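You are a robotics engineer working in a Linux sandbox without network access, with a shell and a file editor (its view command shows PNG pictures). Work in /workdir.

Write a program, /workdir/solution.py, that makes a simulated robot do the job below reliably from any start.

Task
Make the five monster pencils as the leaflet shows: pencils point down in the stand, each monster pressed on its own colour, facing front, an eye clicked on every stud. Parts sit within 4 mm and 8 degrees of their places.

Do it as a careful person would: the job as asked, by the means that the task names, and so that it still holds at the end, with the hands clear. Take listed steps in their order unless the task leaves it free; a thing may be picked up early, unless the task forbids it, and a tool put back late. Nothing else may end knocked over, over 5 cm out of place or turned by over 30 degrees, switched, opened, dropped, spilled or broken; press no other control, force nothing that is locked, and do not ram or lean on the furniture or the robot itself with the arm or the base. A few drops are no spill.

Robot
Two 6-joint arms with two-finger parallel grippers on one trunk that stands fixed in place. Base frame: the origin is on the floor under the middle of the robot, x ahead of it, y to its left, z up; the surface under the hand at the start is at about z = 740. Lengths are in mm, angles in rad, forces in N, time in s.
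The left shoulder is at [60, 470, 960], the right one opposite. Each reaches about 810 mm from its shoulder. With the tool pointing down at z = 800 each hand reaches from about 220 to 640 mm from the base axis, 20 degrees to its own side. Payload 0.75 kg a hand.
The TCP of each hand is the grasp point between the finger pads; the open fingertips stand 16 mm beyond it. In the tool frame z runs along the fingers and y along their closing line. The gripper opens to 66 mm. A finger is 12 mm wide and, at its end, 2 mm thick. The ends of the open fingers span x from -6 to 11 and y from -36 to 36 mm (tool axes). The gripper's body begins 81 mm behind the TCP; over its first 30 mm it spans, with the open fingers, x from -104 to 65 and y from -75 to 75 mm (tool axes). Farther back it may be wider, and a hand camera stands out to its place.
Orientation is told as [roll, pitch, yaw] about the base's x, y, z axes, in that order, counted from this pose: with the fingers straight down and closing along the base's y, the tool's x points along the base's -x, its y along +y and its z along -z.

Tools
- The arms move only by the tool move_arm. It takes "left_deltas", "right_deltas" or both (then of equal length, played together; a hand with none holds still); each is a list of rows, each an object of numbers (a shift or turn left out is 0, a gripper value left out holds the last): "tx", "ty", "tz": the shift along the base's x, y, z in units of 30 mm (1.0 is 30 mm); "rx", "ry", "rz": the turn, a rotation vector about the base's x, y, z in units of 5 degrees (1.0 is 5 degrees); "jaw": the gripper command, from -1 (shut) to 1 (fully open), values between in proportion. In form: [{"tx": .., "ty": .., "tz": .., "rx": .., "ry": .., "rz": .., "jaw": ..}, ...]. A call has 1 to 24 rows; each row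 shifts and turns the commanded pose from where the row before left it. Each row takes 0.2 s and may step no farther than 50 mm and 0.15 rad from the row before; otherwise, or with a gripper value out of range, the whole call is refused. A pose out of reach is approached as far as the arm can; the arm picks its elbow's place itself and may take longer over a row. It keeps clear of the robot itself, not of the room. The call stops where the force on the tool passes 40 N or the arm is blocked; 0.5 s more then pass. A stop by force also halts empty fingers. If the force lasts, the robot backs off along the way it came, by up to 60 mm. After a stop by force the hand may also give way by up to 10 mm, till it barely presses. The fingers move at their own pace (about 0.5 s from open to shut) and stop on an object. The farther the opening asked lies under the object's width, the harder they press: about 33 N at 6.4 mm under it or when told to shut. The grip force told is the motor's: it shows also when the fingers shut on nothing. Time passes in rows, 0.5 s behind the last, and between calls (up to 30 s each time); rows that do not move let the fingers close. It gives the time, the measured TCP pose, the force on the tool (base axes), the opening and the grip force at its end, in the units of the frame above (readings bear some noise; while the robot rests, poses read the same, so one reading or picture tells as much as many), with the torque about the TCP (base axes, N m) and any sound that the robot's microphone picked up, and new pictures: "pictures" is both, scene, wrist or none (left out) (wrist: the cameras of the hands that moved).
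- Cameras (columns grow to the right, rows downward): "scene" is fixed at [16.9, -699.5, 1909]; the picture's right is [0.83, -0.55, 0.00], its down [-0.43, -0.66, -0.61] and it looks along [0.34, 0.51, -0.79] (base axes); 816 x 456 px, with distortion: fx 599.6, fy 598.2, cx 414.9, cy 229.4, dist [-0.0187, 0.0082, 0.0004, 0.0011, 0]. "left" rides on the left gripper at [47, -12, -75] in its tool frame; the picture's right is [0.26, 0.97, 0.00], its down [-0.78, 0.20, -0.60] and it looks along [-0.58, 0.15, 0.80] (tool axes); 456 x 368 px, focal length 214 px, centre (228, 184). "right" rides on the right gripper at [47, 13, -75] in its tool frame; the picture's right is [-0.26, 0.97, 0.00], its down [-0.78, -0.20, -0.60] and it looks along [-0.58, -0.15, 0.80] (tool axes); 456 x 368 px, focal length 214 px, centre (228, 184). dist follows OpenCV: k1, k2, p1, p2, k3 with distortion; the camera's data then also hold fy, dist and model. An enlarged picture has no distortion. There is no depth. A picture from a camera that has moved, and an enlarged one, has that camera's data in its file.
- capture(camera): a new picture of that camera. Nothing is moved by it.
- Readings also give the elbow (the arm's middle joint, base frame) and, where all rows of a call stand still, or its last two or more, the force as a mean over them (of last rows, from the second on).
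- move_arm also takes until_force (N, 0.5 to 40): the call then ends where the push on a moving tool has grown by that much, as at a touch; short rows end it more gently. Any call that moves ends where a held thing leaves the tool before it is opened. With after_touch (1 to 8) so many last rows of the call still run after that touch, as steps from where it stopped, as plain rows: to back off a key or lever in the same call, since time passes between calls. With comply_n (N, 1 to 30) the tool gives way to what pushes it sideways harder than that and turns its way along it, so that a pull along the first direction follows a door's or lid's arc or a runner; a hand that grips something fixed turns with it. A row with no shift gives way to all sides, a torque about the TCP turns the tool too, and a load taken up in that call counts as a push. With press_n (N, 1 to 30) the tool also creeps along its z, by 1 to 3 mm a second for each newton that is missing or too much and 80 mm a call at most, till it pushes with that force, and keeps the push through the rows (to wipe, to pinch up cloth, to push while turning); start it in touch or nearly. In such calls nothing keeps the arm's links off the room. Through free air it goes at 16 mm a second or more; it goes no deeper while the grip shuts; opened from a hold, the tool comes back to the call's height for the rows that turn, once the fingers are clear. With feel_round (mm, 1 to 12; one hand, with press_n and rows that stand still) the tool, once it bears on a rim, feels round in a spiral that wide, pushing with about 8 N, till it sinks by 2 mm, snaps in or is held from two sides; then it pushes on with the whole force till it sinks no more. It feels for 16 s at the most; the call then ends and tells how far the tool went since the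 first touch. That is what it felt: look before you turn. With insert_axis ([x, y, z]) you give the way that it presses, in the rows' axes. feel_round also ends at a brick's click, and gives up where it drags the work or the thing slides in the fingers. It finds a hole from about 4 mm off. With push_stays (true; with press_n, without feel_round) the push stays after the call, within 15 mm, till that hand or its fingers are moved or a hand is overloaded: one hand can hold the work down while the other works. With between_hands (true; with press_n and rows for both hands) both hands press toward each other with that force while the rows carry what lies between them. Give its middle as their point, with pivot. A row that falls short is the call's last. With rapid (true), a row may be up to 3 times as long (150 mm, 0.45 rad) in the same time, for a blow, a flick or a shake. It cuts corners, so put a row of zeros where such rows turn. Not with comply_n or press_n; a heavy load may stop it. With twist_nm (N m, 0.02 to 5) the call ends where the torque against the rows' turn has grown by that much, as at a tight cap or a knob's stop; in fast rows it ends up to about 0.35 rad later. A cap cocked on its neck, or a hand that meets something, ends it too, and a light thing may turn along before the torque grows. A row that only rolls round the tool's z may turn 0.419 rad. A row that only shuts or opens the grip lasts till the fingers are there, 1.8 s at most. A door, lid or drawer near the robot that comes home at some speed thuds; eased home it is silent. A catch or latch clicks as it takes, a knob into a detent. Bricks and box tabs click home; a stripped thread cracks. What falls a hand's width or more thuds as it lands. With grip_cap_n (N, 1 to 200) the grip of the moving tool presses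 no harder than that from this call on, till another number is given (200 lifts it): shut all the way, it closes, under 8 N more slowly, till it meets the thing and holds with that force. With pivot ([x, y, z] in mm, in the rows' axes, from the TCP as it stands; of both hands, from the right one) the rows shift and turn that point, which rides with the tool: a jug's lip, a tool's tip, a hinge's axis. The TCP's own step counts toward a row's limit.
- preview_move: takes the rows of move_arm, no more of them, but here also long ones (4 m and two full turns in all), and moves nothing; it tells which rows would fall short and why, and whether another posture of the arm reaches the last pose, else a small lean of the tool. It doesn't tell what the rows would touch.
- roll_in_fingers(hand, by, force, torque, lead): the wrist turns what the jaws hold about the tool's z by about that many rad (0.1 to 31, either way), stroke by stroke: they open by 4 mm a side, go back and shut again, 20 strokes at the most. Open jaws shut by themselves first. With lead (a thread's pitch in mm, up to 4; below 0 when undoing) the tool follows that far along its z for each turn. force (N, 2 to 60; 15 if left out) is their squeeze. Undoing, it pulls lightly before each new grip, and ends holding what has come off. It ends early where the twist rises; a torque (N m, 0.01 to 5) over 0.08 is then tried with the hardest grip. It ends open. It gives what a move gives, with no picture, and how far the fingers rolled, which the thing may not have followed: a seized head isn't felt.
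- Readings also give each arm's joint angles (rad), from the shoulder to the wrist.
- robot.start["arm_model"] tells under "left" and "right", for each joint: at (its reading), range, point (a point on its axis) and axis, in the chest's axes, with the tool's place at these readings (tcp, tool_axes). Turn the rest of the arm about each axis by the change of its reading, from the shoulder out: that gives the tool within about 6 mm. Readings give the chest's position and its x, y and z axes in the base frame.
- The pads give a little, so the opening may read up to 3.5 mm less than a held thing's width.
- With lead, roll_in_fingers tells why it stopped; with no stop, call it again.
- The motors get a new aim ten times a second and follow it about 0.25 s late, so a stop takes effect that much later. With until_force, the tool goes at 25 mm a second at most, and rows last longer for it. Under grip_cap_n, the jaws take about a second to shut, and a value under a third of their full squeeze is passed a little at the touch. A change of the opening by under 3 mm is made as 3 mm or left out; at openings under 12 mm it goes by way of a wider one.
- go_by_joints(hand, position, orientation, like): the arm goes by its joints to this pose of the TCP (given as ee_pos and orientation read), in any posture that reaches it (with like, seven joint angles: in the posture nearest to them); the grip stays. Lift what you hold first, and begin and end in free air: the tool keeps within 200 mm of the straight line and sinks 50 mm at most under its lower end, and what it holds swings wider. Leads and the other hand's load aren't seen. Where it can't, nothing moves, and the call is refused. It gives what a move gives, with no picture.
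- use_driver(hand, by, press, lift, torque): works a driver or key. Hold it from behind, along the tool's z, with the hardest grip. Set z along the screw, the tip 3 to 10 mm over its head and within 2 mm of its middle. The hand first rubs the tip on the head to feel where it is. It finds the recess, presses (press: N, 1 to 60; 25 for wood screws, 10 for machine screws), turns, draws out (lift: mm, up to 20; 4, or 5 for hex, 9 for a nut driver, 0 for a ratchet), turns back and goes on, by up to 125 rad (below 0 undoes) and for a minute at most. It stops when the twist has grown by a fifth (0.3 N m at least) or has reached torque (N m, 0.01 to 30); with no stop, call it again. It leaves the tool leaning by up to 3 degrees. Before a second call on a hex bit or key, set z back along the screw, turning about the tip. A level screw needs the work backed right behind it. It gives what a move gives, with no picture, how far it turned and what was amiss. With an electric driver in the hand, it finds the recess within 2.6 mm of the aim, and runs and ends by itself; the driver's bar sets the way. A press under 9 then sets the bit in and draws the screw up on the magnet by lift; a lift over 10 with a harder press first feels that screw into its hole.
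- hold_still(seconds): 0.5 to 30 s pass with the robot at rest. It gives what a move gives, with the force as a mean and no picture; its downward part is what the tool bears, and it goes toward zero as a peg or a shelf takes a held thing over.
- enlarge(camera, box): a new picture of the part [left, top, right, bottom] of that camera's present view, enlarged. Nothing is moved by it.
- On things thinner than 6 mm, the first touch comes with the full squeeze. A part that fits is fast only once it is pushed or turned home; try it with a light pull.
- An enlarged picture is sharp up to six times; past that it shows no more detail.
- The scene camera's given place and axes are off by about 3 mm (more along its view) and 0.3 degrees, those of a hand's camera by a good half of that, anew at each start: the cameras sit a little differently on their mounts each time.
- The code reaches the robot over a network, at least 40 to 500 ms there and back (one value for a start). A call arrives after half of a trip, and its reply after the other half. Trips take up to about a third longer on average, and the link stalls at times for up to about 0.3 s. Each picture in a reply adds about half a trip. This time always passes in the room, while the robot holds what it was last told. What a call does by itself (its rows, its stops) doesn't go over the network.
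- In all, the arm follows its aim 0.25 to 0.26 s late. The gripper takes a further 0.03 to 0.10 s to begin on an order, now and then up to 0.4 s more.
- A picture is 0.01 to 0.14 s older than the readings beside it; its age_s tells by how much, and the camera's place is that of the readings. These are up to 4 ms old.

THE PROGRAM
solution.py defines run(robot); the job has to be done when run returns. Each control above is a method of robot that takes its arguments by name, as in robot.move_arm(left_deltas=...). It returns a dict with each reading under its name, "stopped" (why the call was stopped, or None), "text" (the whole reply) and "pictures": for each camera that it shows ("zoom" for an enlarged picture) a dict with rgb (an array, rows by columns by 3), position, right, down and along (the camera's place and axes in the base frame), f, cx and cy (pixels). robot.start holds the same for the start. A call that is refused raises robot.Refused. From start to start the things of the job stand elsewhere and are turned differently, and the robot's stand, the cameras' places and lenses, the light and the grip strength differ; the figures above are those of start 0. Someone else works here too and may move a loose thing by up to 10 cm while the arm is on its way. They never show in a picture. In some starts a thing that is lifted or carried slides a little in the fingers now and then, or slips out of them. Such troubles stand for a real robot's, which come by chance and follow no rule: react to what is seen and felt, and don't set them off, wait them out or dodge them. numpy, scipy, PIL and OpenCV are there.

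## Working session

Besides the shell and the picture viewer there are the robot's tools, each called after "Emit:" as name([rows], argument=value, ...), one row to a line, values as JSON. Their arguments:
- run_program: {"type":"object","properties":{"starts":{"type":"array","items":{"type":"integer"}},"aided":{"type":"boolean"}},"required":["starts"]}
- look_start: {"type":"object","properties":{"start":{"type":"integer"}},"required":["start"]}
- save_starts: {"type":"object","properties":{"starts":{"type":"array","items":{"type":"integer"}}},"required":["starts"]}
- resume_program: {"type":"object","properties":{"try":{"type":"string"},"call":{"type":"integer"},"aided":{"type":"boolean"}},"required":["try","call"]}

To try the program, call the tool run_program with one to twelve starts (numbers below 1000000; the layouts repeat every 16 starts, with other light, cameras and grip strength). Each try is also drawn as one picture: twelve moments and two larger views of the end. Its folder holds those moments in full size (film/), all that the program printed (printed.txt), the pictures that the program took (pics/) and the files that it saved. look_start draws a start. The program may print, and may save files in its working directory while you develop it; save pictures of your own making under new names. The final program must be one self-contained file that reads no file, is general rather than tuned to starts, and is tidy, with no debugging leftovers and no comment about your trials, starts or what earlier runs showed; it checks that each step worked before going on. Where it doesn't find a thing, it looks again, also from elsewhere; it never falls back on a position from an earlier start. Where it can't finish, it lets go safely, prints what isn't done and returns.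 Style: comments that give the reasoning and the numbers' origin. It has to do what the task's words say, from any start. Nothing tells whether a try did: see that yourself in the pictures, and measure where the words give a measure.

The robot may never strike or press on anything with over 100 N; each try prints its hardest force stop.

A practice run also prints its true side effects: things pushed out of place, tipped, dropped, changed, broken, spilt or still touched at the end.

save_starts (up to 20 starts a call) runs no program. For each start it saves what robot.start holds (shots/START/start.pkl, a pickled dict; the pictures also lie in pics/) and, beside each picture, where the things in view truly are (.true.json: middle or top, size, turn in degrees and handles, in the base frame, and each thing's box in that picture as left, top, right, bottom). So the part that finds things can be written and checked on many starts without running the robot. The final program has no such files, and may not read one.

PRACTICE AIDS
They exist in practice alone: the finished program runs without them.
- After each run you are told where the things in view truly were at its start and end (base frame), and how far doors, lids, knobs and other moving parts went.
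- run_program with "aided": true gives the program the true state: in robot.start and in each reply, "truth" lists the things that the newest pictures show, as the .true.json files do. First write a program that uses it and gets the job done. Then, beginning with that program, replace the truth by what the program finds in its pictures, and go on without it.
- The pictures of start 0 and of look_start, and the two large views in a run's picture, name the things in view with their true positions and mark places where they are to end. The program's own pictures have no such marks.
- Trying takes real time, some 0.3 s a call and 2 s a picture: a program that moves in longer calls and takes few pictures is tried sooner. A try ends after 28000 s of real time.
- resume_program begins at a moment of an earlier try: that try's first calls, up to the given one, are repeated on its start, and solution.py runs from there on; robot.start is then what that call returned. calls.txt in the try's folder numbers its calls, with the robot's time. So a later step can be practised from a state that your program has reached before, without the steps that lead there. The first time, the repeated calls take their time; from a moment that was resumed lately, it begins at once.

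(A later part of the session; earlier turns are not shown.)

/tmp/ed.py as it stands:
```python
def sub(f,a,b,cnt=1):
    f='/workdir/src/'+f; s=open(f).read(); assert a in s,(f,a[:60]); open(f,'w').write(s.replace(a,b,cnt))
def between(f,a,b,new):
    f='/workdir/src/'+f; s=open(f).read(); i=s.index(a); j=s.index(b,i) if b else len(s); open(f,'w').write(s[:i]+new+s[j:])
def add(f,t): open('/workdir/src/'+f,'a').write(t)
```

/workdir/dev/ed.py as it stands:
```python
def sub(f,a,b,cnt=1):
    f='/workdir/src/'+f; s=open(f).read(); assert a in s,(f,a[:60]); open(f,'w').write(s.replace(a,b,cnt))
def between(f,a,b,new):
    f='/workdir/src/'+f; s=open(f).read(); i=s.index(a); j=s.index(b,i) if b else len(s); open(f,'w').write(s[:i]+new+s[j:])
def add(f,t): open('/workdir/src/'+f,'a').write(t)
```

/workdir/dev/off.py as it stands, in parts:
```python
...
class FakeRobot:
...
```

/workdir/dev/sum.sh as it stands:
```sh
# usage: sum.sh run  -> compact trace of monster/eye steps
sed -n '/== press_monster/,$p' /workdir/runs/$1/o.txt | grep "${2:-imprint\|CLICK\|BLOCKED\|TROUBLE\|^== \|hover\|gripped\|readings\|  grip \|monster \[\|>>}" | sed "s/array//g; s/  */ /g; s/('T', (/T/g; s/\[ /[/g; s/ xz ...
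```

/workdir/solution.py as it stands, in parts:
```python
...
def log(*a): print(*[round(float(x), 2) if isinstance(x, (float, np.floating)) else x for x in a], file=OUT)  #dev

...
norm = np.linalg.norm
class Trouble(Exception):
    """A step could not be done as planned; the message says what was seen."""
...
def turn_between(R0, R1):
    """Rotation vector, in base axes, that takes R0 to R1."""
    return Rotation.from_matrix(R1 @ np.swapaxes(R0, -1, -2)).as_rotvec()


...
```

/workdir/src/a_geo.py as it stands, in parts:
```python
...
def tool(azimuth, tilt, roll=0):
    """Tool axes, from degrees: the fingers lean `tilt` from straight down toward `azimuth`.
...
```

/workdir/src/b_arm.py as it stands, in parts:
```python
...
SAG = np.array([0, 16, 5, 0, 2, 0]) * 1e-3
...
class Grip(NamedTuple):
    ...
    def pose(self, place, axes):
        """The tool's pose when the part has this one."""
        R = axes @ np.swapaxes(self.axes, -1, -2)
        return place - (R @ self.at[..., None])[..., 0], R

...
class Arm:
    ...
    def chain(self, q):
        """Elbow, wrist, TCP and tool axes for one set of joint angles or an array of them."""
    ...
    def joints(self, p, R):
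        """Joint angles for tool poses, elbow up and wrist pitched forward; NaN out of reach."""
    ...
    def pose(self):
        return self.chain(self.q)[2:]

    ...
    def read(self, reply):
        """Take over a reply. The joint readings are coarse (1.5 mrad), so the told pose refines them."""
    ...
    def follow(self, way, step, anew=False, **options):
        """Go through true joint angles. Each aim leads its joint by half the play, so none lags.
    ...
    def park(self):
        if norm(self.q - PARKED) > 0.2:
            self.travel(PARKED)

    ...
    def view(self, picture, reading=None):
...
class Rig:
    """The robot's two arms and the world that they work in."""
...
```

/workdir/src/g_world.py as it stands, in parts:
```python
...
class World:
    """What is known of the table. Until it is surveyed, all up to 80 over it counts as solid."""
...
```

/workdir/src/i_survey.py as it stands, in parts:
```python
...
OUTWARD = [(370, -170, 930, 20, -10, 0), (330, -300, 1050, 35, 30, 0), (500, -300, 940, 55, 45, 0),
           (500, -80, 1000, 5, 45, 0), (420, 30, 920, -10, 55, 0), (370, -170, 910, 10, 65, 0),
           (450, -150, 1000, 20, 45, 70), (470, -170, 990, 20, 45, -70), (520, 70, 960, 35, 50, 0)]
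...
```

Emit:
run_program(starts=[128,132,135,139], aided=true)

```text
start 128: the program ran to its end; ended at 1074 s after 482 calls; force stops 0; side effects: mp monster green is still touched; picture: runs/037_start128/film.png
truly, at the start (base frame, mm): class pencil middle [507.0, 347.0, 767.0], turned -90.0 degrees; class pencil middle [507.0, 233.0, 767.0], turned -90.0 degrees; class pencil middle [507.0, 385.0, 767.0], turned -90.0 degrees; class pencil middle [507.0, 309.0, 767.0], turned -90.0 degrees; class pencil middle [507.0, 271.0, 767.0], turned -90.0 degrees; knitted monster middle [530.0, -242.0, 792.0], turned -81.0 degrees; snap-on eye middle [442.0, -101.0, 758.0], turned -98.0 degrees; knitted monster middle [615.0, -205.0, 792.0], turned -90.0 degrees; snap-on eye middle [432.0, -172.0, 758.0], turned -107.0 degrees; snap-on eye middle [432.0, -223.0, 758.0], turned -126.0 degrees; knitted monster middle [530.0, -317.0, 792.0], turned -93.0 degrees; snap-on eye middle [432.0, -276.0, 758.0], turned -97.0 degrees; snap-on eye middle [377.0, -145.0, 758.0], turned -126.0 degrees; knitted monster middle [615.0, -355.0, 792.0], turned -104.0 degrees; snap-on eye middle [377.0, -199.0, 758.0], turned -50.0 degrees; knitted monster middle [615.0, -280.0, 792.0], turned -85.0 degrees
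truly, at the end (base frame, mm): class pencil middle [527.0, 151.0, 842.0], turned -91.0 degrees; class pencil middle [523.0, 87.0, 842.0], turned -123.0 degrees; class pencil middle [523.0, 21.0, 842.0], turned -125.0 degrees; class pencil middle [523.0, -45.0, 842.0], turned -81.0 degrees; class pencil middle [524.0, -114.0, 842.0], turned -96.0 degrees; knitted monster middle [528.0, 150.0, 966.0], turned -91.0 degrees; snap-on eye middle [441.0, -101.0, 758.0], turned -98.0 degrees; knitted monster middle [614.0, -205.0, 792.0], turned -90.0 degrees; snap-on eye middle [431.0, -172.0, 758.0], turned -107.0 degrees; snap-on eye middle [431.0, -223.0, 758.0], turned -126.0 degrees; knitted monster middle [529.0, -317.0, 792.0], turned -94.0 degrees; snap-on eye middle [431.0, -276.0, 758.0], turned -97.0 degrees; snap-on eye middle [376.0, -145.0, 758.0], turned -126.0 degrees; knitted monster middle [614.0, -355.0, 792.0], turned -104.0 degrees; snap-on eye middle [376.0, -199.0, 758.0], turned -50.0 degrees; knitted monster middle [614.0, -280.0, 792.0], turned -85.0 degrees
CRASH

start 132: the program ran to its end; ended at 1367 s after 484 calls; force stops 0; side effects: mp monster green is still touched; picture: runs/037_start132/film.png
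truly, at the start (base frame, mm): class pencil middle [407.0, 497.0, 767.0], turned -90.0 degrees; class pencil middle [407.0, 383.0, 767.0], turned -90.0 degrees; class pencil middle [407.0, 535.0, 767.0], turned -90.0 degrees; class pencil middle [407.0, 459.0, 767.0], turned -90.0 degrees; class pencil middle [407.0, 421.0, 767.0], turned -90.0 degrees; knitted monster middle [430.0, -92.0, 792.0], turned -81.0 degrees; snap-on eye middle [332.0, 30.0, 758.0], turned -65.0 degrees; knitted monster middle [515.0, -55.0, 792.0], turned -90.0 degrees; snap-on eye middle [332.0, -22.0, 758.0], turned -107.0 degrees; snap-on eye middle [336.0, -62.0, 758.0], turned -25.0 degrees; knitted monster middle [430.0, -167.0, 792.0], turned -93.0 degrees; snap-on eye middle [348.0, -141.0, 758.0], turned 70.0 degrees; snap-on eye middle [277.0, 5.0, 758.0], turned -126.0 degrees; knitted monster middle [515.0, -205.0, 792.0], turned -104.0 degrees; snap-on eye middle [277.0, -49.0, 758.0], turned -50.0 degrees; knitted monster middle [515.0, -130.0, 792.0], turned -85.0 degrees
truly, at the end (base frame, mm): class pencil middle [425.0, 305.0, 842.0], turned -71.0 degrees; class pencil middle [427.0, 236.0, 842.0], turned -90.0 degrees; class pencil middle [425.0, 173.0, 842.0], turned -92.0 degrees; class pencil middle [422.0, 107.0, 842.0], turned -91.0 degrees; class pencil middle [423.0, 41.0, 842.0], turned -92.0 degrees; knitted monster middle [424.0, 307.0, 964.0], turned -94.0 degrees; snap-on eye middle [331.0, 30.0, 758.0], turned -65.0 degrees; knitted monster middle [514.0, -54.0, 792.0], turned -90.0 degrees; snap-on eye middle [331.0, -21.0, 758.0], turned -107.0 degrees; snap-on eye middle [334.0, -61.0, 758.0], turned -25.0 degrees; knitted monster middle [429.0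, -166.0, 792.0], turned -94.0 degrees; snap-on eye middle [347.0, -141.0, 758.0], turned 69.0 degrees; snap-on eye middle [276.0, 6.0, 758.0], turned -126.0 degrees; knitted monster middle [514.0, -204.0, 792.0], turned -104.0 degrees; snap-on eye middle [276.0, -48.0, 758.0], turned -50.0 degrees; knitted monster middle [514.0, -129.0, 792.0], turned -85.0 degrees
Trouble: the right arm did not get where it was sent
CRASH

start 135: the program ran to its end; ended at 1144 s after 471 calls; force stops 0; side effects: mp monster green is still touched; picture: runs/037_start135/film.png
truly, at the start (base frame, mm): class pencil middle [407.0, 347.0, 767.0], turned -90.0 degrees; class pencil middle [407.0, 233.0, 767.0], turned -90.0 degrees; class pencil middle [407.0, 385.0, 767.0], turned -90.0 degrees; class pencil middle [407.0, 309.0, 767.0], turned -90.0 degrees; class pencil middle [407.0, 271.0, 767.0], turned -90.0 degrees; knitted monster middle [430.0, -242.0, 792.0], turned -81.0 degrees; snap-on eye middle [332.0, -108.0, 758.0], turned 106.0 degrees; knitted monster middle [515.0, -205.0, 792.0], turned -90.0 degrees; snap-on eye middle [332.0, -172.0, 758.0], turned -107.0 degrees; snap-on eye middle [332.0, -223.0, 758.0], turned -126.0 degrees; knitted monster middle [430.0, -317.0, 792.0], turned -93.0 degrees; snap-on eye middle [336.0, -295.0, 758.0], turned -109.0 degrees; snap-on eye middle [277.0, -145.0, 758.0], turned -126.0 degrees; knitted monster middle [515.0, -355.0, 792.0], turned -104.0 degrees; snap-on eye middle [277.0, -199.0, 758.0], turned -50.0 degrees; knitted monster middle [515.0, -280.0, 792.0], turned -85.0 degrees
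truly, at the end (base frame, mm): class pencil middle [424.0, 154.0, 842.0], turned -92.0 degrees; class pencil middle [424.0, -45.0, 842.0], turned -92.0 degrees; class pencil middle [426.0, -110.0, 842.0], turned -122.0 degrees; knitted monster middle [420.0, 157.0, 962.0], turned -86.0 degrees; knitted monster middle [515.0, -205.0, 792.0], turned -90.0 degrees; snap-on eye middle [332.0, -171.0, 758.0], turned -107.0 degrees; snap-on eye middle [332.0, -223.0, 758.0], turned -126.0 degrees; knitted monster middle [430.0, -317.0, 792.0], turned -93.0 degrees; snap-on eye middle [336.0, -295.0, 758.0], turned -109.0 degrees; knitted monster middle [515.0, -355.0, 792.0], turned -104.0 degrees; knitted monster middle [515.0, -280.0, 792.0], turned -85.0 degrees; monster pencil stand middle [425.0, 20.0, 777.0], turned -90.0 degrees; monster project board middle [395.0, 20.0, 766.0], turned -90.0 degrees; monster pencils leaflet middle [698.0, 12.0, 873.0], turned -89.0 degrees
CRASH

start 139: the program ran to its end; ended at 1336 s after 572 calls; force stops 0; side effects: mp monster green is still touched; picture: runs/037_start139/film.png
truly, at the start (base frame, mm): class pencil middle [507.0, 447.0, 767.0], turned -90.0 degrees; class pencil middle [507.0, 333.0, 767.0], turned -90.0 degrees; class pencil middle [507.0, 485.0, 767.0], turned -90.0 degrees; class pencil middle [507.0, 409.0, 767.0], turned -90.0 degrees; class pencil middle [507.0, 371.0, 767.0], turned -90.0 degrees; knitted monster middle [530.0, -142.0, 792.0], turned -81.0 degrees; snap-on eye middle [432.0, -20.0, 758.0], turned -65.0 degrees; knitted monster middle [615.0, -105.0, 792.0], turned -90.0 degrees; snap-on eye middle [432.0, -72.0, 758.0], turned -107.0 degrees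; snap-on eye middle [432.0, -123.0, 758.0], turned -126.0 degrees; knitted monster middle [530.0, -217.0, 792.0], turned -93.0 degrees; snap-on eye middle [422.0, -188.0, 758.0], turned 51.0 degrees; snap-on eye middle [377.0, -45.0, 758.0], turned -126.0 degrees; knitted monster middle [615.0, -255.0, 792.0], turned -104.0 degrees; snap-on eye middle [361.0, -98.0, 758.0], turned 159.0 degrees; knitted monster middle [615.0, -180.0, 792.0], turned -85.0 degrees
truly, at the end (base frame, mm): class pencil middle [523.0, 251.0, 842.0], turned -90.0 degrees; class pencil middle [527.0, 186.0, 842.0], turned -90.0 degrees; class pencil middle [523.0, 119.0, 842.0], turned -89.0 degrees; class pencil middle [523.0, 55.0, 842.0], turned -117.0 degrees; class pencil middle [523.0, -14.0, 842.0], turned -130.0 degrees; knitted monster middle [522.0, 248.0, 963.0], turned -88.0 degrees; snap-on eye middle [431.0, -21.0, 758.0], turned -65.0 degrees; knitted monster middle [614.0, -105.0, 792.0], turned -90.0 degrees; snap-on eye middle [431.0, -72.0, 758.0], turned -107.0 degrees; snap-on eye middle [465.0, -213.0, 758.0], turned -117.0 degrees; knitted monster middle [529.0, -217.0, 792.0], turned -94.0 degrees; snap-on eye middle [421.0, -188.0, 758.0], turned 51.0 degrees; snap-on eye middle [376.0, -45.0, 758.0], turned -126.0 degrees; knitted monster middle [614.0, -256.0, 792.0], turned -104.0 degrees; snap-on eye middle [361.0, -98.0, 758.0], turned 159.0 degrees; knitted monster middle [614.0, -180.0, 792.0], turned -85.0 degrees
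Trouble: the right arm did not get where it was sent
CRASH
```

```bash
cd /workdir; tail -22 runs/037_start128/o.txt | cut -c1-200; for r in 132 139; do grep -B8 -A3 "TROUBLE" runs/037_start$r/o.txt | cut -c1-200; done; for r in 128 132 135 139; do grep CHECKPOINT runs/037_start$r/o.txt | tail -1; grep "socket \|foot" runs/037_start$r/o.txt | head -5; done
```

```text
   look [0 0 0] 26.08 0.76 [40.] 0.0
  travel left [524.9 150.5 992.6] 0 room 39.87
   twice [526.  151.5 928.4] d [-0.8  1.   1.4] miss 0.2 scores 0.68 0.73
   hover [ 4.  -3.5  1.4] [ 0.  0. -0.] ('T', array([-3.1,  1.2, -2. ]), 0, 1) ([527.0, 151.0, 842.0], -1.0, 2)
   imprint [0. 0.] 0.68 0.68
   settle left 2 [ 0.  -0.4 -0.6] [0.4 0.2 0.7]
  face right [525.9 151.7 936.4] 1.08
  travel right [511.2  73.  944.4] 0 room 16.96
   foot 11.2 -1.42 0.12 35.2
   socket [ 9.4 -3.3  0. ] -1.03 frames [-0.4  0.1  0.8] scores 1.0 0.94
Traceback (most recent call last):
  File "solution.py", line 2157, in work
    step(rig, part)
    ~~~~^^^^^^^^^^^
  File "solution.py", line 1969, in press_monster
    sight_socket(arm, pencil)
    ~~~~~~~~~~~~^^^^^^^^^^^^^
  File "solution.py", line 1683, in sight_socket
    pickle.dump((monster.colour, socket, monster.place, monster.axes, neck, foot, shaft, view.__dict__), open('peeks.pkl', 'ab'))  #dev
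    ~~~~~~~~~~~^^^^^^^^^^^^^^^^^^^^^^^^^^^^^^^^^^^^^^^^^^^^^^^^^^^^^^^^^^^^^^^^^^^^^^^^^^^^^^^^^^^^^^^^^^^^^^^^^^^^^^^^^^^^^^^^^^
_pickle.PicklingError: Can't pickle <class '<run_path>.Sighting'>: import of module '<run_path>' failed

  travel right [ 500.  -80. 1000.] 0 room 83.72
  travel right [420.  30. 920.] 0 room 74.99
  travel right [ 370. -170.  910.] 0 room 50.2
  travel right [ 450. -150. 1000.] 0 room 67.38
  travel right [ 470. -170.  990.] 0 room 124.13
   lag [  10.3   15.7   25.8 -127.6  -39.7  135.1] [ 7.2  1.2 18.2 -4.7  5.3 -5.4]
   lag [  10.3   15.2   27.  -127.7  -40.   135.1] [ 7.2  1.2 18.2 -4.7  5.3 -5.4]
   lag [  10.5   14.9   27.3 -127.6  -39.9  135.2] [ 7.2  1.2 18.2 -4.7  5.3 -5.4]
TROUBLE the right arm did not get where it was sent 86
  travel right [ 308.1 -406.6 1049.2] 0 room 137.26
  travel left [354.9 473.5 980. ] 0 room 134.63
  travel left [354.9 343.5 980. ] 0 room 134.63
  travel right [ 500.  -80. 1000.] 0 room 81.62
  travel right [420.  30. 920.] 0 room 74.99
  travel right [ 370. -170.  910.] 0 room 50.2
  travel right [ 450. -150. 1000.] 0 room 64.4
  travel right [ 470. -170.  990.] 0 room 124.13
   lag [  11.8    9.3   23.6 -121.   -38.   120.7] [ 7.2  1.2 18.2 -4.7  5.3 -5.2]
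   lag [  11.8    9.3   24.3 -120.6  -37.8  120.9] [ 7.2  1.2 18.2 -4.7  5.3 -5.2]
   lag [  11.8    9.1   25.5 -120.9  -37.9  120.6] [ 7.2  1.2 18.2 -4.7  5.3 -5.2]
TROUBLE the right arm did not get where it was sent 86
  travel right [ 308.1 -406.6 1049.2] 0 room 134.4
  travel left [354.9 473.5 980. ] 0 room 134.63
  travel left [354.9 343.5 980. ] 0 room 134.63
CHECKPOINT 378 378
   foot 11.2 -1.42 0.12 35.2
   socket [ 9.4 -3.3  0. ] -1.03 frames [-0.4  0.1  0.8] scores 1.0 0.94
    pickle.dump((monster.colour, socket, monster.place, monster.axes, neck, foot, shaft, view.__dict__), open('peeks.pkl', 'ab'))  #dev
CHECKPOINT 446 446
   foot 11.8 0.27 0.29 36.4
   socket [ 8.7 -4.9  0. ] 0.56 frames [0.5 0.6 0.2] scores 1.0 0.97
    pickle.dump((monster.colour, socket, monster.place, monster.axes, neck, foot, shaft, view.__dict__), open('peeks.pkl', 'ab'))  #dev
CHECKPOINT 369 369
   foot 11.8 -1.52 0.2 37.2
   socket [ 8.8 -4.7  0. ] -0.71 frames [-0.9 -0.3  0.2] scores 1.0 0.92
    pickle.dump((monster.colour, socket, monster.place, monster.axes, neck, foot, shaft, view.__dict__), open('peeks.pkl', 'ab'))  #dev
CHECKPOINT 465 465
   foot 12.8 1.64 0.11 37.4
   socket [ 7.8 -6.3  0. ] 1.73 frames [ 0.5  0.1 -0.8] scores 1.0 0.94
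    pickle.dump((monster.colour, socket, monster.place, monster.axes, neck, foot, shaft, view.__dict__), open('peeks.pkl', 'ab'))  #dev
```

```bash
cd /workdir && ls runs/037_start132 | head -30; sed -n 78,88p runs/037_start132/calls.txt | cut -c1-300; grep ">>" runs/037_start132/o.txt | cut -c1-200 | sed 's/[0-9]\+/N/g' | sort | uniq -c | sort -rn | head
```

```text
calls.txt
ck_173.pkl
ck_221.pkl
ck_224.pkl
ck_279.pkl
ck_283.pkl
ck_333.pkl
ck_337.pkl
ck_385.pkl
ck_389.pkl
ck_442.pkl
ck_446.pkl
film
film.png
imprints.pkl
o.txt
over.pkl
peeks.pkl
pics
printed.txt
solution.py
views.pkl
78 243.1 s move_arm
79 244.3 s move_arm
80 249.6 s move_arm
81 250.8 s move_arm
82 256.7 s move_arm
83 257.9 s move_arm
84 259.4 s move_arm
85 260.9 s move_arm
86 262.4 s move_arm
87 268.2 s move_arm
88 269.4 s move_arm
```

```bash
cd /workdir && cat > /tmp/s2.py <<'EOF'
exec(open('/workdir/dev/off.py').read())
rig=Rig(FakeRobot(0),World()); a=rig.arms[1]
for arm in rig.arms:
  for x,y,z,az,t,r in OUTWARD:
    q=arm.joints(np.array([x,y*arm.side+50*(1-arm.side),z*1.]),tool(az*arm.side,t,r*arm.side)); print(arm.name,(x,y,z,az,t,r),(q*100).round())
EOF
python3 /tmp/s2.py
```

```text
left (370, -170, 930, 20, -10, 0) [ 55.  22. 173.   4. 136.  19.]
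left (330, -300, 1050, 35, 30, 0) [  7. -57. 221.  30. 106. -63.]
left (500, -300, 940, 55, 45, 0) [ -13.   17.  197.   99.   85. -172.]
left (500, -80, 1000, 5, 45, 0) [ 75.  22. 168. -73.  71. 110.]
left (420, 30, 920, -10, 55, 0) [ 114.   56.  152. -111.  109.  188.]
left (370, -170, 910, 10, 65, 0) [  91.    4.  261. -214.   80.  268.]
left (450, -150, 1000, 20, 45, 70) [ 59.  -8. 207. -43.  41. 179.]
left (470, -170, 990, 20, 45, -70) [ 50.  -4. 207. -31.  35. -82.]
left (520, 70, 960, 35, 50, 0) [ 81.  53. 138. -41.  40.  51.]
right (370, -170, 930, 20, -10, 0) [ 74.  41. 144.   7. 145.  38.]
right (330, -300, 1050, 35, 30, 0) [ 54. -46. 214.   4.  94.  -9.]
right (500, -300, 940, 55, 45, 0) [  15.   18.  197.  100.   65. -153.]
right (500, -80, 1000, 5, 45, 0) [ 90.  47. 131. -71.  91. 113.]
right (420, 30, 920, -10, 55, 0) [121.  90.  89. -99. 129. 165.]
right (370, -170, 910, 10, 65, 0) [ 111.   23.  230. -183.   86.  247.]
right (450, -150, 1000, 20, 45, 70) [ 81.  12. 182. -64.  56. 212.]
right (470, -170, 990, 20, 45, -70) [ 74.  13. 184. -60.  49. -40.]
right (520, 70, 960, 35, 50, 0) [ 93.  84.  81. -40.  68.  53.]
```

```bash
cd /workdir && cat > /tmp/e3.py <<'EOF'
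exec(open('/workdir/dev/ed.py').read())
sub('j_look.py',"neck, foot, shaft, view.__dict__","neck, tuple(foot), tuple(shaft), view.__dict__")
EOF
python3 /tmp/e3.py; cat > src/t_8.py <<'EOF'
def run(robot):
    rig = Rig(robot, World()); arm = rig.arms[1]; rig.arms[0].park()
    call = rig.call
    def spy(name, **k):
        if name == 'move_arm' and len(k.get('right_deltas', [])) > 8:
            print('PREVIEW', robot.preview_move(right_deltas=k['right_deltas'])['text'][:300])
        r = call(name, **k); return r
    rig.call = spy
    for x, y, z, az, t, r in OUTWARD[5:] + OUTWARD[6:8]:
        q = arm.joints(np.array([x, y, z * 1.]), tool(az, t, r))
        way = arm.between(arm.q, q, 24)
        rep = arm.follow(way, 28, anew=True, hold=1)
        print(r, ((arm.aim - arm.reading) * 1000).round(), rep['right_joint angles'], (arm.chain(arm.aim)[2] - arm.pose()[0]).round())
    print(rep['text'])
EOF
python3 build.py t_8.py
```

```text
(no output)
```

Emit:
run_program(starts=[132], aided=true)

```text
start 132: the program ran to its end; ended at 55 s after 22 calls; force stops 0; side effects: none; picture: runs/038_start132/film.png
truly, at the start (base frame, mm): class pencil middle [407.0, 497.0, 767.0], turned -90.0 degrees; class pencil middle [407.0, 383.0, 767.0], turned -90.0 degrees; class pencil middle [407.0, 535.0, 767.0], turned -90.0 degrees; class pencil middle [407.0, 459.0, 767.0], turned -90.0 degrees; class pencil middle [407.0, 421.0, 767.0], turned -90.0 degrees; knitted monster middle [430.0, -92.0, 792.0], turned -81.0 degrees; snap-on eye middle [332.0, 30.0, 758.0], turned -65.0 degrees; knitted monster middle [515.0, -55.0, 792.0], turned -90.0 degrees; snap-on eye middle [332.0, -22.0, 758.0], turned -107.0 degrees; snap-on eye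 middle [336.0, -62.0, 758.0], turned -25.0 degrees; knitted monster middle [430.0, -167.0, 792.0], turned -93.0 degrees; snap-on eye middle [348.0, -141.0, 758.0], turned 70.0 degrees; snap-on eye middle [277.0, 5.0, 758.0], turned -126.0 degrees; knitted monster middle [515.0, -205.0, 792.0], turned -104.0 degrees; snap-on eye middle [277.0, -49.0, 758.0], turned -50.0 degrees; knitted monster middle [515.0, -130.0, 792.0], turned -85.0 degrees
truly, at the end (base frame, mm): class pencil middle [407.0, 497.0, 767.0], turned -90.0 degrees; class pencil middle [407.0, 383.0, 767.0], turned -90.0 degrees; class pencil middle [407.0, 535.0, 767.0], turned -90.0 degrees; class pencil middle [407.0, 459.0, 767.0], turned -90.0 degrees; class pencil middle [407.0, 421.0, 767.0], turned -90.0 degrees; knitted monster middle [430.0, -92.0, 792.0], turned -81.0 degrees; snap-on eye middle [332.0, 30.0, 758.0], turned -65.0 degrees; knitted monster middle [515.0, -55.0, 792.0], turned -90.0 degrees; snap-on eye middle [332.0, -22.0, 758.0], turned -107.0 degrees; snap-on eye middle [336.0, -62.0, 758.0], turned -25.0 degrees; knitted monster middle [430.0, -167.0, 792.0], turned -93.0 degrees; snap-on eye middle [348.0, -141.0, 758.0], turned 70.0 degrees; snap-on eye middle [277.0, 5.0, 758.0], turned -126.0 degrees; knitted monster middle [515.0, -205.0, 792.0], turned -104.0 degrees; snap-on eye middle [277.0, -49.0, 758.0], turned -50.0 degrees; knitted monster middle [515.0, -130.0, 792.0], turned -85.0 degrees
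PREVIEW every row is in reach
PREVIEW every row is in reach
0 [  5.  16. -12.   5.  12.  23.] [1.112, 0.178, 0.0, 2.311, -1.834, 0.84, 2.456] [ 1.  3. -2.]
PREVIEW every row is in reach
70 [-10. -17.  -4.  23. -21. -18.] [0.82, 0.103, 0.0, 1.817, -0.656, 0.576, 2.136] [ 2.  1. 10.]
PREVIEW every row is in reach
-70 [  10.   18.   20. -121.  -38.  128.] [0.724, 0.115, 0.0, 1.824, -0.475, 0.527, -0.531] [ 4.  1. -8.]
PREVIEW every row is in reach
PREVIEW every row is in reach
0 [ 10.  20. -27. -38.  14.  43.] [0.927, 0.826, 0.0, 0.831, -0.358, 0.663, 0.49] [ 0.  3. -2.]
PREVIEW every row is in reach
PREVIEW every row is in reach
70 [-11. -16.   5.  26. -18. -23.] [0.822, 0.103, 0.0, 1.82, -0.667, 0.572, 2.147] [ 0. -2.  6.]
PREVIEW every row is in reach
-70 [   9.   19.   20. -117.  -40.  122.] [0.726, 0.115, 0.0, 1.824, -0.478, 0.529, -0.525] [ 4.  1. -8.]
time: 55.1
left_ee_pos: [306.2, 407.5, 1057.1]
left_orientation: [-0.054, -0.271, -0.04]
left_force: [0.3, -1.3, 0.4]
left_mean force: [1.14, -0.31, 0.05]
left_torque: [0.0, -0.01, 0.0]
left_finger_gap: 66.0
left_grasp_force: 0.0
left_joint angles: [0.25, -0.529, 0.0, 2.1, -0.002, 1.297, 0.201]
left_elbow: [-37.1, 495.1, 1249.2]
right_ee_pos: [466.4, -171.3, 997.6]
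right_orientation: [-0.721, -0.249, 1.677]
right_force: [-5.3, -5.2, -1.6]
right_mean force: [-6.16, -5.15, -2.08]
right_torque: [0.15, -0.13, 0.12]
right_finger_gap: 66.0
right_grasp_force: 0.0
right_joint angles: [0.726, 0.115, 0.0, 1.824, -0.478, 0.529, -0.525]
right_elbow: [130.2, -407.9, 1251.0]
right joints allow a turn about the tool's z of: [3.491, -2.443]
chest position: [0.1, -0.0, 960.1]
chest axes: [[1.0, 0.0, 0.0], [0.0, 1.0, 0.0], [0.0, 0.0, 1.0]]
```

```bash
cd /workdir && cat > /tmp/e3.py <<'EOF'
exec(open('/workdir/dev/ed.py').read())
between('b_arm.py',"        for _ in range(3):\n            if np.abs(self.aim","    def straight",'''        if np.abs(self.aim - self.reading).max() > 0.07: log('   lag', (self.aim - self.reading) * 1000, self.reading * 10)  #dev
        (_, _, p, R), (_, _, aimed, turned) = self.chain(self.reading), self.chain(self.aim)
        if norm(aimed - p) > 40 or norm(turn_between(R, turned)) > 0.17:     # twice the most lag: a row fell short
            self.aim, self.slack = self.reading - SAG, np.zeros(6)
            raise Trouble('the %s arm did not get where it was sent' % self.name)

''')
EOF
python3 /tmp/e3.py; python3 build.py; grep -n "def travel" -A16 solution.py | tail -8
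```

```text
390-        self.follow(way, np.clip(0.6 * room, 8, 28), anew=True, **options)
391-        if np.abs(self.aim - self.reading).max() > 0.07: log('   lag', (self.aim - self.reading) * 1000, self.reading * 10)  #dev
392-        (_, _, p, R), (_, _, aimed, turned) = self.chain(self.reading), self.chain(self.aim)
393-        if norm(aimed - p) > 40 or norm(turn_between(R, turned)) > 0.17:     # twice the most lag: a row fell short
394-            self.aim, self.slack = self.reading - SAG, np.zeros(6)
395-            raise Trouble('the %s arm did not get where it was sent' % self.name)
396-
397-    def straight(self, p, R):
```

Emit:
run_program(starts=[144,148,151,155], aided=true)

```text
start 144: the program ran to its end; ended at 2617 s after 1269 calls; force stops 0; side effects: none; picture: runs/039_start144/film.png
truly, at the start (base frame, mm): class pencil middle [507.0, 347.0, 767.0], turned -90.0 degrees; class pencil middle [507.0, 233.0, 767.0], turned -90.0 degrees; class pencil middle [507.0, 385.0, 767.0], turned -90.0 degrees; class pencil middle [507.0, 309.0, 767.0], turned -90.0 degrees; class pencil middle [507.0, 271.0, 767.0], turned -90.0 degrees; knitted monster middle [530.0, -242.0, 792.0], turned -81.0 degrees; snap-on eye middle [442.0, -101.0, 758.0], turned -98.0 degrees; knitted monster middle [615.0, -205.0, 792.0], turned -90.0 degrees; snap-on eye middle [432.0, -172.0, 758.0], turned -107.0 degrees; snap-on eye middle [432.0, -223.0, 758.0], turned -126.0 degrees; knitted monster middle [530.0, -317.0, 792.0], turned -93.0 degrees; snap-on eye middle [432.0, -276.0, 758.0], turned -97.0 degrees; snap-on eye middle [377.0, -145.0, 758.0], turned -126.0 degrees; knitted monster middle [615.0, -355.0, 792.0], turned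 -104.0 degrees; snap-on eye middle [377.0, -199.0, 758.0], turned -50.0 degrees; knitted monster middle [615.0, -280.0, 792.0], turned -85.0 degrees
truly, at the end (base frame, mm): class pencil middle [528.0, 150.0, 842.0], turned -90.0 degrees; class pencil middle [525.0, 82.0, 842.0], turned -120.0 degrees; class pencil middle [527.0, 21.0, 842.0], turned -30.0 degrees; class pencil middle [525.0, -48.0, 842.0], turned -137.0 degrees; class pencil middle [525.0, -113.0, 842.0], turned -164.0 degrees; knitted monster middle [534.0, 148.0, 929.0], turned -88.0 degrees; snap-on eye middle [535.0, 147.0, 961.0], turned -87.0 degrees; knitted monster middle [528.0, 75.0, 929.0], turned -87.0 degrees; snap-on eye middle [430.0, -172.0, 758.0], turned -107.0 degrees; snap-on eye middle [430.0, -223.0, 758.0], turned -126.0 degrees; knitted monster middle [534.0, 24.0, 929.0], turned -93.0 degrees; snap-on eye middle [429.0, -276.0, 758.0], turned -97.0 degrees; snap-on eye middle [442.0, -127.0, 758.0], turned -128.0 degrees; snap-on eye middle [375.0, -199.0, 758.0], turned -50.0 degrees; snap-on eye middle [375.0, -249.0, 758.0], turned -111.0 degrees; snap-on eye middle [374.0, -302.0, 758.0], turned -95.0 degrees
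Trouble: the eye is not where it was
Trouble: the stand is not to be seen
Trouble: the stand is not to be seen
Trouble: the eye is not where it was
Trouble: the stand is not to be seen

start 148: the program ran to its end; ended at 2543 s after 1180 calls; force stops 0; side effects: none; picture: runs/039_start148/film.png
truly, at the start (base frame, mm): class pencil middle [407.0, 497.0, 767.0], turned -90.0 degrees; class pencil middle [407.0, 383.0, 767.0], turned -90.0 degrees; class pencil middle [407.0, 535.0, 767.0], turned -90.0 degrees; class pencil middle [407.0, 459.0, 767.0], turned -90.0 degrees; class pencil middle [407.0, 421.0, 767.0], turned -90.0 degrees; knitted monster middle [430.0, -92.0, 792.0], turned -81.0 degrees; snap-on eye middle [332.0, 30.0, 758.0], turned -65.0 degrees; knitted monster middle [515.0, -55.0, 792.0], turned -90.0 degrees; snap-on eye middle [332.0, -22.0, 758.0], turned -107.0 degrees; snap-on eye middle [336.0, -62.0, 758.0], turned -25.0 degrees; knitted monster middle [430.0, -167.0, 792.0], turned -93.0 degrees; snap-on eye middle [348.0, -141.0, 758.0], turned 70.0 degrees; snap-on eye middle [277.0, 5.0, 758.0], turned -126.0 degrees; knitted monster middle [515.0, -205.0, 792.0], turned -104.0 degrees; snap-on eye middle [277.0, -49.0, 758.0], turned -50.0 degrees; knitted monster middle [515.0, -130.0, 792.0], turned -85.0 degrees
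truly, at the end (base frame, mm): class pencil middle [425.0, 306.0, 842.0], turned -60.0 degrees; class pencil middle [428.0, 237.0, 842.0], turned -90.0 degrees; class pencil middle [422.0, 167.0, 842.0], turned -60.0 degrees; knitted monster middle [425.0, 313.0, 929.0], turned -81.0 degrees; knitted monster middle [434.0, 238.0, 929.0], turned -93.0 degrees; snap-on eye middle [425.0, 315.0, 961.0], turned -87.0 degrees; snap-on eye middle [334.0, -61.0, 758.0], turned -25.0 degrees; knitted monster middle [419.0, 160.0, 928.0], turned -87.0 degrees; snap-on eye middle [347.0, -141.0, 758.0], turned 69.0 degrees; snap-on eye middle [295.0, -71.0, 758.0], turned -46.0 degrees; snap-on eye middle [290.0, -103.0, 758.0], turned 130.0 degrees; snap-on eye middle [275.0, -151.0, 758.0], turned -95.0 degrees; red jumper middle [433.0, -499.0, 767.0], its own corners (two of the hem, then the upper outer ends) [[442.0, -406.0, 745.0], [485.0, -611.0, 742.0], [422.0, -520.0, 741.0], [410.0, -507.0, 741.0]], the middle of its top edge [505.0, -524.0, 742.0], 15% lying open; monster pencil stand middle [424.0, 171.0, 777.0], turned -90.0 degrees; monster project board middle [394.0, 171.0, 766.0], turned -90.0 degrees
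Trouble: the green monster is not where it was
Trouble: the green monster is not on its pencil
Trouble: the green monster is not where it was
Trouble: the green monster is not where it was
Trouble: the green monster is not where it was

start 151: the program ran to its end; ended at 3928 s after 1988 calls; force stops 0; side effects: none; picture: runs/039_start151/film.png
truly, at the start (base frame, mm): class pencil middle [407.0, 347.0, 767.0], turned -90.0 degrees; class pencil middle [407.0, 233.0, 767.0], turned -90.0 degrees; class pencil middle [407.0, 385.0, 767.0], turned -90.0 degrees; class pencil middle [407.0, 309.0, 767.0], turned -90.0 degrees; class pencil middle [407.0, 271.0, 767.0], turned -90.0 degrees; knitted monster middle [430.0, -242.0, 792.0], turned -81.0 degrees; snap-on eye middle [332.0, -108.0, 758.0], turned 106.0 degrees; knitted monster middle [515.0, -205.0, 792.0], turned -90.0 degrees; snap-on eye middle [332.0, -172.0, 758.0], turned -107.0 degrees; snap-on eye middle [332.0, -223.0, 758.0], turned -126.0 degrees; knitted monster middle [430.0, -317.0, 792.0], turned -93.0 degrees; snap-on eye middle [336.0, -296.0, 758.0], turned -109.0 degrees; snap-on eye middle [277.0, -145.0, 758.0], turned -126.0 degrees; knitted monster middle [515.0, -355.0, 792.0], turned -104.0 degrees; snap-on eye middle [277.0, -199.0, 758.0], turned -50.0 degrees; knitted monster middle [515.0, -280.0, 792.0], turned -85.0 degrees
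truly, at the end (base frame, mm): class pencil middle [428.0, 154.0, 842.0], turned -94.0 degrees; class pencil middle [429.0, 85.0, 842.0], turned -90.0 degrees; class pencil middle [429.0, -44.0, 842.0], turned -90.0 degrees; class pencil middle [423.0, -108.0, 842.0], turned -120.0 degrees; knitted monster middle [434.0, 157.0, 929.0], turned -84.0 degrees; knitted monster middle [435.0, 85.0, 929.0], turned -93.0 degrees; snap-on eye middle [435.0, 158.0, 961.0], turned -85.0 degrees; snap-on eye middle [437.0, 95.0, 961.0], turned -104.0 degrees; red jumper middle [433.0, -649.0, 767.0], its own corners (two of the hem, then the upper outer ends) [[442.0, -556.0, 745.0], [485.0, -761.0, 742.0], [422.0, -670.0, 741.0], [410.0, -657.0, 741.0]], the middle of its top edge [505.0, -674.0, 742.0], 15% lying open
Trouble: the purple monster has slid in the fingers
Trouble: the purple monster has slid in the fingers
Trouble: the eye turned as the fingers closed
Trouble: the green monster is not where it was
Trouble: the green monster is not as it should be
Trouble: the green monster is not on its pencil
Trouble: the green monster is not as it should be
Trouble: the green monster is not on its pencil

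start 155: the program ran to its end; ended at 3319 s after 1614 calls; force stops 0; side effects: none; picture: runs/039_start155/film.png
truly, at the start (base frame, mm): class pencil middle [507.0, 447.0, 767.0], turned -90.0 degrees; class pencil middle [507.0, 333.0, 767.0], turned -90.0 degrees; class pencil middle [507.0, 485.0, 767.0], turned -90.0 degrees; class pencil middle [507.0, 409.0, 767.0], turned -90.0 degrees; class pencil middle [507.0, 371.0, 767.0], turned -90.0 degrees; knitted monster middle [530.0, -142.0, 792.0], turned -81.0 degrees; snap-on eye middle [432.0, -20.0, 758.0], turned -65.0 degrees; knitted monster middle [615.0, -105.0, 792.0], turned -90.0 degrees; snap-on eye middle [432.0, -71.0, 758.0], turned -107.0 degrees; snap-on eye middle [432.0, -123.0, 758.0], turned -126.0 degrees; knitted monster middle [530.0, -217.0, 792.0], turned -93.0 degrees; snap-on eye middle [422.0, -188.0, 758.0], turned 51.0 degrees; snap-on eye middle [377.0, -45.0, 758.0], turned -126.0 degrees; knitted monster middle [615.0, -255.0, 792.0], turned -104.0 degrees; snap-on eye middle [361.0, -98.0, 758.0], turned 159.0 degrees; knitted monster middle [615.0, -180.0, 792.0], turned -85.0 degrees
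truly, at the end (base frame, mm): class pencil middle [528.0, 250.0, 842.0], turned -90.0 degrees; class pencil middle [528.0, 188.0, 842.0], turned -90.0 degrees; class pencil middle [520.0, 118.0, 842.0], turned -92.0 degrees; class pencil middle [521.0, 55.0, 842.0], turned -90.0 degrees; class pencil middle [526.0, -11.0, 842.0], turned -98.0 degrees; knitted monster middle [534.0, 247.0, 929.0], turned -89.0 degrees; snap-on eye middle [535.0, 180.0, 961.0], turned -89.0 degrees; knitted monster middle [534.0, 190.0, 929.0], turned -89.0 degrees; snap-on eye middle [535.0, 202.0, 960.0], turned -92.0 degrees; snap-on eye middle [430.0, -123.0, 758.0], turned -126.0 degrees; knitted monster middle [514.0, 116.0, 929.0], turned -91.0 degrees; snap-on eye middle [420.0, -187.0, 758.0], turned 51.0 degrees; snap-on eye middle [535.0, 246.0, 960.0], turned -90.0 degrees; knitted monster middle [520.0, 57.0, 929.0], turned -91.0 degrees; snap-on eye middle [510.0, 104.0, 960.0], turned -93.0 degrees; knitted monster middle [530.0, -9.0, 929.0], turned -89.0 degrees
Trouble: the orange monster is not on its pencil
Trouble: the orange monster is not as it should be
Trouble: the orange monster is not as it should be
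Trouble: the orange monster is not where it was
Trouble: the orange monster is not as it should be
```

```bash
cd /workdir; for r in 144 148 151 155; do echo "#### $r"; sh dev/sum.sh 039_start$r 'CLICK\|BLOCKED\|TROUBLE\|^== \|socket is\|pull\|above' | sed 's/ time//; s/ monster//' | cut -c1-70 | paste -sd'|' | sed 's/|== /\n/g'; done
```

```text
#### 144
== press_monster green 907.9| socket is off by [0.2 0.6 0. ] tool [-0.2 0.6 0.1]| CLICK [3.2 -2.5 -29. ]
turn_front green 1184.9
press_monster purple 1197.3| socket is off by [1.2 2.2 0. ] tool [1.6 1.4 -1.3]| CLICK [1.6 -2.9 -28.9]
turn_front purple 1465.2
press_monster orange 1482.6| socket is off by [-2.6 0.6 0. ] tool [0.1 2.7 -0.1]| BLOCKED| BLOCKED| BLOCKED| CLICK [1. 1.6 -27.7]
turn_front orange 1745.7
press_monster blue 1770.2| socket is off by [0.6 -0.4 0. ] tool [0.2 -0.7 -0.2]| BLOCKED| BLOCKED| BLOCKED| BLOCKED| CLICK [1.9 1.8 -27.6]
turn_front blue 2058.6
press_monster red 2080.3| socket is off by [-0. -0.3 0. ] tool [0.2 -0. -0.2]| CLICK [1.6 2.3 -28.6]
turn_front red 2230.0
press_eye green 2249.3| CLICK [1.3 -2.1 -0.2]
press_eye purple 2342.2|TROUBLE the eye is not where it was 1171|TROUBLE the stand is not to be seen 1203|TROUBLE the stand is not to be seen 1233
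press_eye purple 2518.1|TROUBLE the eye is not where it was 1235|TROUBLE the stand is not to be seen 1267
#### 148
== press_monster green 895.8| socket is off by [0.7 -0.8 0. ] tool [-0.7 0.5 0.6]| CLICK [2.5 -1.6 -27.8]
turn_front green 1042.3
press_monster purple 1058.6| socket is off by [1.4 -1.4 0. ] tool [-1.2 -1.4 0.8]| CLICK [2.8 -1.8 -29.3]
turn_front purple 1338.7
press_monster orange 1356.0| socket is off by [0.7 0.4 0. ] tool [-0.6 0.3 0.4]| BLOCKED| BLOCKED| BLOCKED| NO CLICK [2.5 -2.4 -31.1]
turn_front orange 1690.2
press_monster blue 1707.1| socket is off by [-2.1 -1.3 0. ] tool [1. 1.8 -1.3]| BLOCKED| CLICK [1.2 1.6 -28.4]
turn_front blue 1904.7
press_monster red 1930.0| socket is off by [-0.6 -1.7 0. ] tool [1.2 0.4 -1.3]| CLICK [1.9 2.1 -29. ]
turn_front red 2094.2
press_eye green 2114.9| CLICK [2.2 1.2 0. ]
turn_front green 2220.1| above 0.25|TROUBLE the green is not where it was 1068
turn_front green 2228.1|TROUBLE the green is not on its pencil 1074
press_monster green 2315.3| above 0.0|TROUBLE the green is not where it was 1107
press_monster green 2409.6| above 0.12|TROUBLE the green is not where it was 1142
press_monster green 2509.0| above 0.17|TROUBLE the green is not where it was 1178
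#### 151
== press_monster green 870.2| socket is off by [1.6 -0.4 0. ] tool [-1.3 -0.4 0.9]| CLICK [2.7 -0.2 -29.3]
turn_front green 1133.3
press_monster purple 1194.7|TROUBLE the purple has slid in the fingers 563
check_pencil purple pencil 1317.1
press_monster purple 1327.7| socket is off by [0.7 -3.4 0. ] tool [2.1 -1.7 -2.1]| BLOCKED| BLOCKED| BLOCKED| BLOCKED|TROUBLE the purple has slid in the fingers 750
check_pencil purple pencil 1623.5
press_monster purple 1647.3| socket is off by [2.7 0.8 0. ] tool [-0.9 -2.4 1. ]| BLOCKED| BLOCKED| BLOCKED| BLOCKED| CLICK [2.6 3.2 -25.8]
turn_front purple 1917.0
press_monster orange 1951.5| socket is off by [-0.9 -0.6 0. ] tool [0.6 0.9 -0.5]| BLOCKED| CLICK [2.1 1.7 -26.7]
turn_front orange 2158.1
press_monster blue 2178.1| socket is off by [0.6 0.6 0. ] tool [-0.5 -0.6 0.3]| CLICK [1.1 3. -27.7]
turn_front blue 2328.5
press_monster red 2401.2| socket is off by [-0.1 0.6 0. ] tool [-0.5 0.1 0.4]| CLICK [2.6 3.7 -27.5]
turn_front red 2547.3
press_eye green 2568.1| CLICK [1.1 0.3 0.3]
press_eye purple 2666.4| CLICK [0.7 -0.8 -0.9]
press_eye purple 2839.2|TROUBLE the eye turned as the fingers closed 1498
press_eye purple 2990.7| CLICK [0. -0.8 -1.5]
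press_eye orange 3112.3| CLICK [0.7 1.1 0.3]
press_eye orange 3203.9| CLICK [-0.1 1.6 0.4]
press_eye blue 3363.6| CLICK [0.6 0.1 -0.4]
press_eye red 3497.8| CLICK [1.3 0.6 -0.1]
press_eye red 3581.2| CLICK [-0. 0.3 1.4]
check_finished green 3652.7| above 0.23|TROUBLE the green is not where it was 1898
check_finished green 3674.0|TROUBLE the green is not as it should be 1903
check_finished green 3757.9|TROUBLE the green is not on its pencil 1941
check_finished green 3795.8|TROUBLE the green is not as it should be 1947
check_finished green 3882.0|TROUBLE the green is not on its pencil 1986
#### 155
== press_monster green 928.0| socket is off by [1. -0.9 0. ] tool [-0.8 -0.9 0.6]| BLOCKED| BLOCKED| BLOCKED| BLOCKED| CLICK [3.3 -2.2 -28.6]
turn_front green 1284.6
press_monster purple 1299.9| socket is off by [1.9 -4.2 0. ] tool [-3.6 1.5 2.4]| BLOCKED| BLOCKED| BLOCKED| CLICK [1.9 -1.4 -27.4]
turn_front purple 1646.9
press_monster orange 1674.6| socket is off by [2.9 0.7 0. ] tool [-2.3 0.4 1.9]| CLICK [1.8 -0.6 -29.3]
turn_front orange 1953.4
press_monster blue 1970.8| socket is off by [1.3 -1.9 0. ] tool [-1.6 0.7 1.5]| CLICK [1.3 -1.8 -28.7]
turn_front blue 2253.2
press_monster red 2278.1| socket is off by [-0.8 1. 0. ] tool [-0.4 1.1 0.5]| CLICK [1. 1.3 -28.4]
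turn_front red 2444.9
press_eye green 2472.5| CLICK [0.5 -1.1 -1.2]
press_eye purple 2557.5| CLICK [0.6 -0.1 -0.8]
press_eye purple 2635.8| CLICK [0.3 -0.6 1.2]
press_eye orange 2753.6| BLOCKED| BLOCKED| CLICK [-0.5 -0.5 0.1]
press_eye orange 2890.0| BLOCKED| CLICK [0.7 -1. 1.7]
turn_front orange 3037.8|TROUBLE the orange is not on its pencil 1527
turn_front orange 3058.0|TROUBLE the orange is not as it should be 1533
turn_front orange 3149.9|TROUBLE the orange is not as it should be 1569
turn_front orange 3184.7| above 0.24|TROUBLE the orange is not where it was 1572
turn_front orange 3272.1|TROUBLE the orange is not as it should be 1612
```

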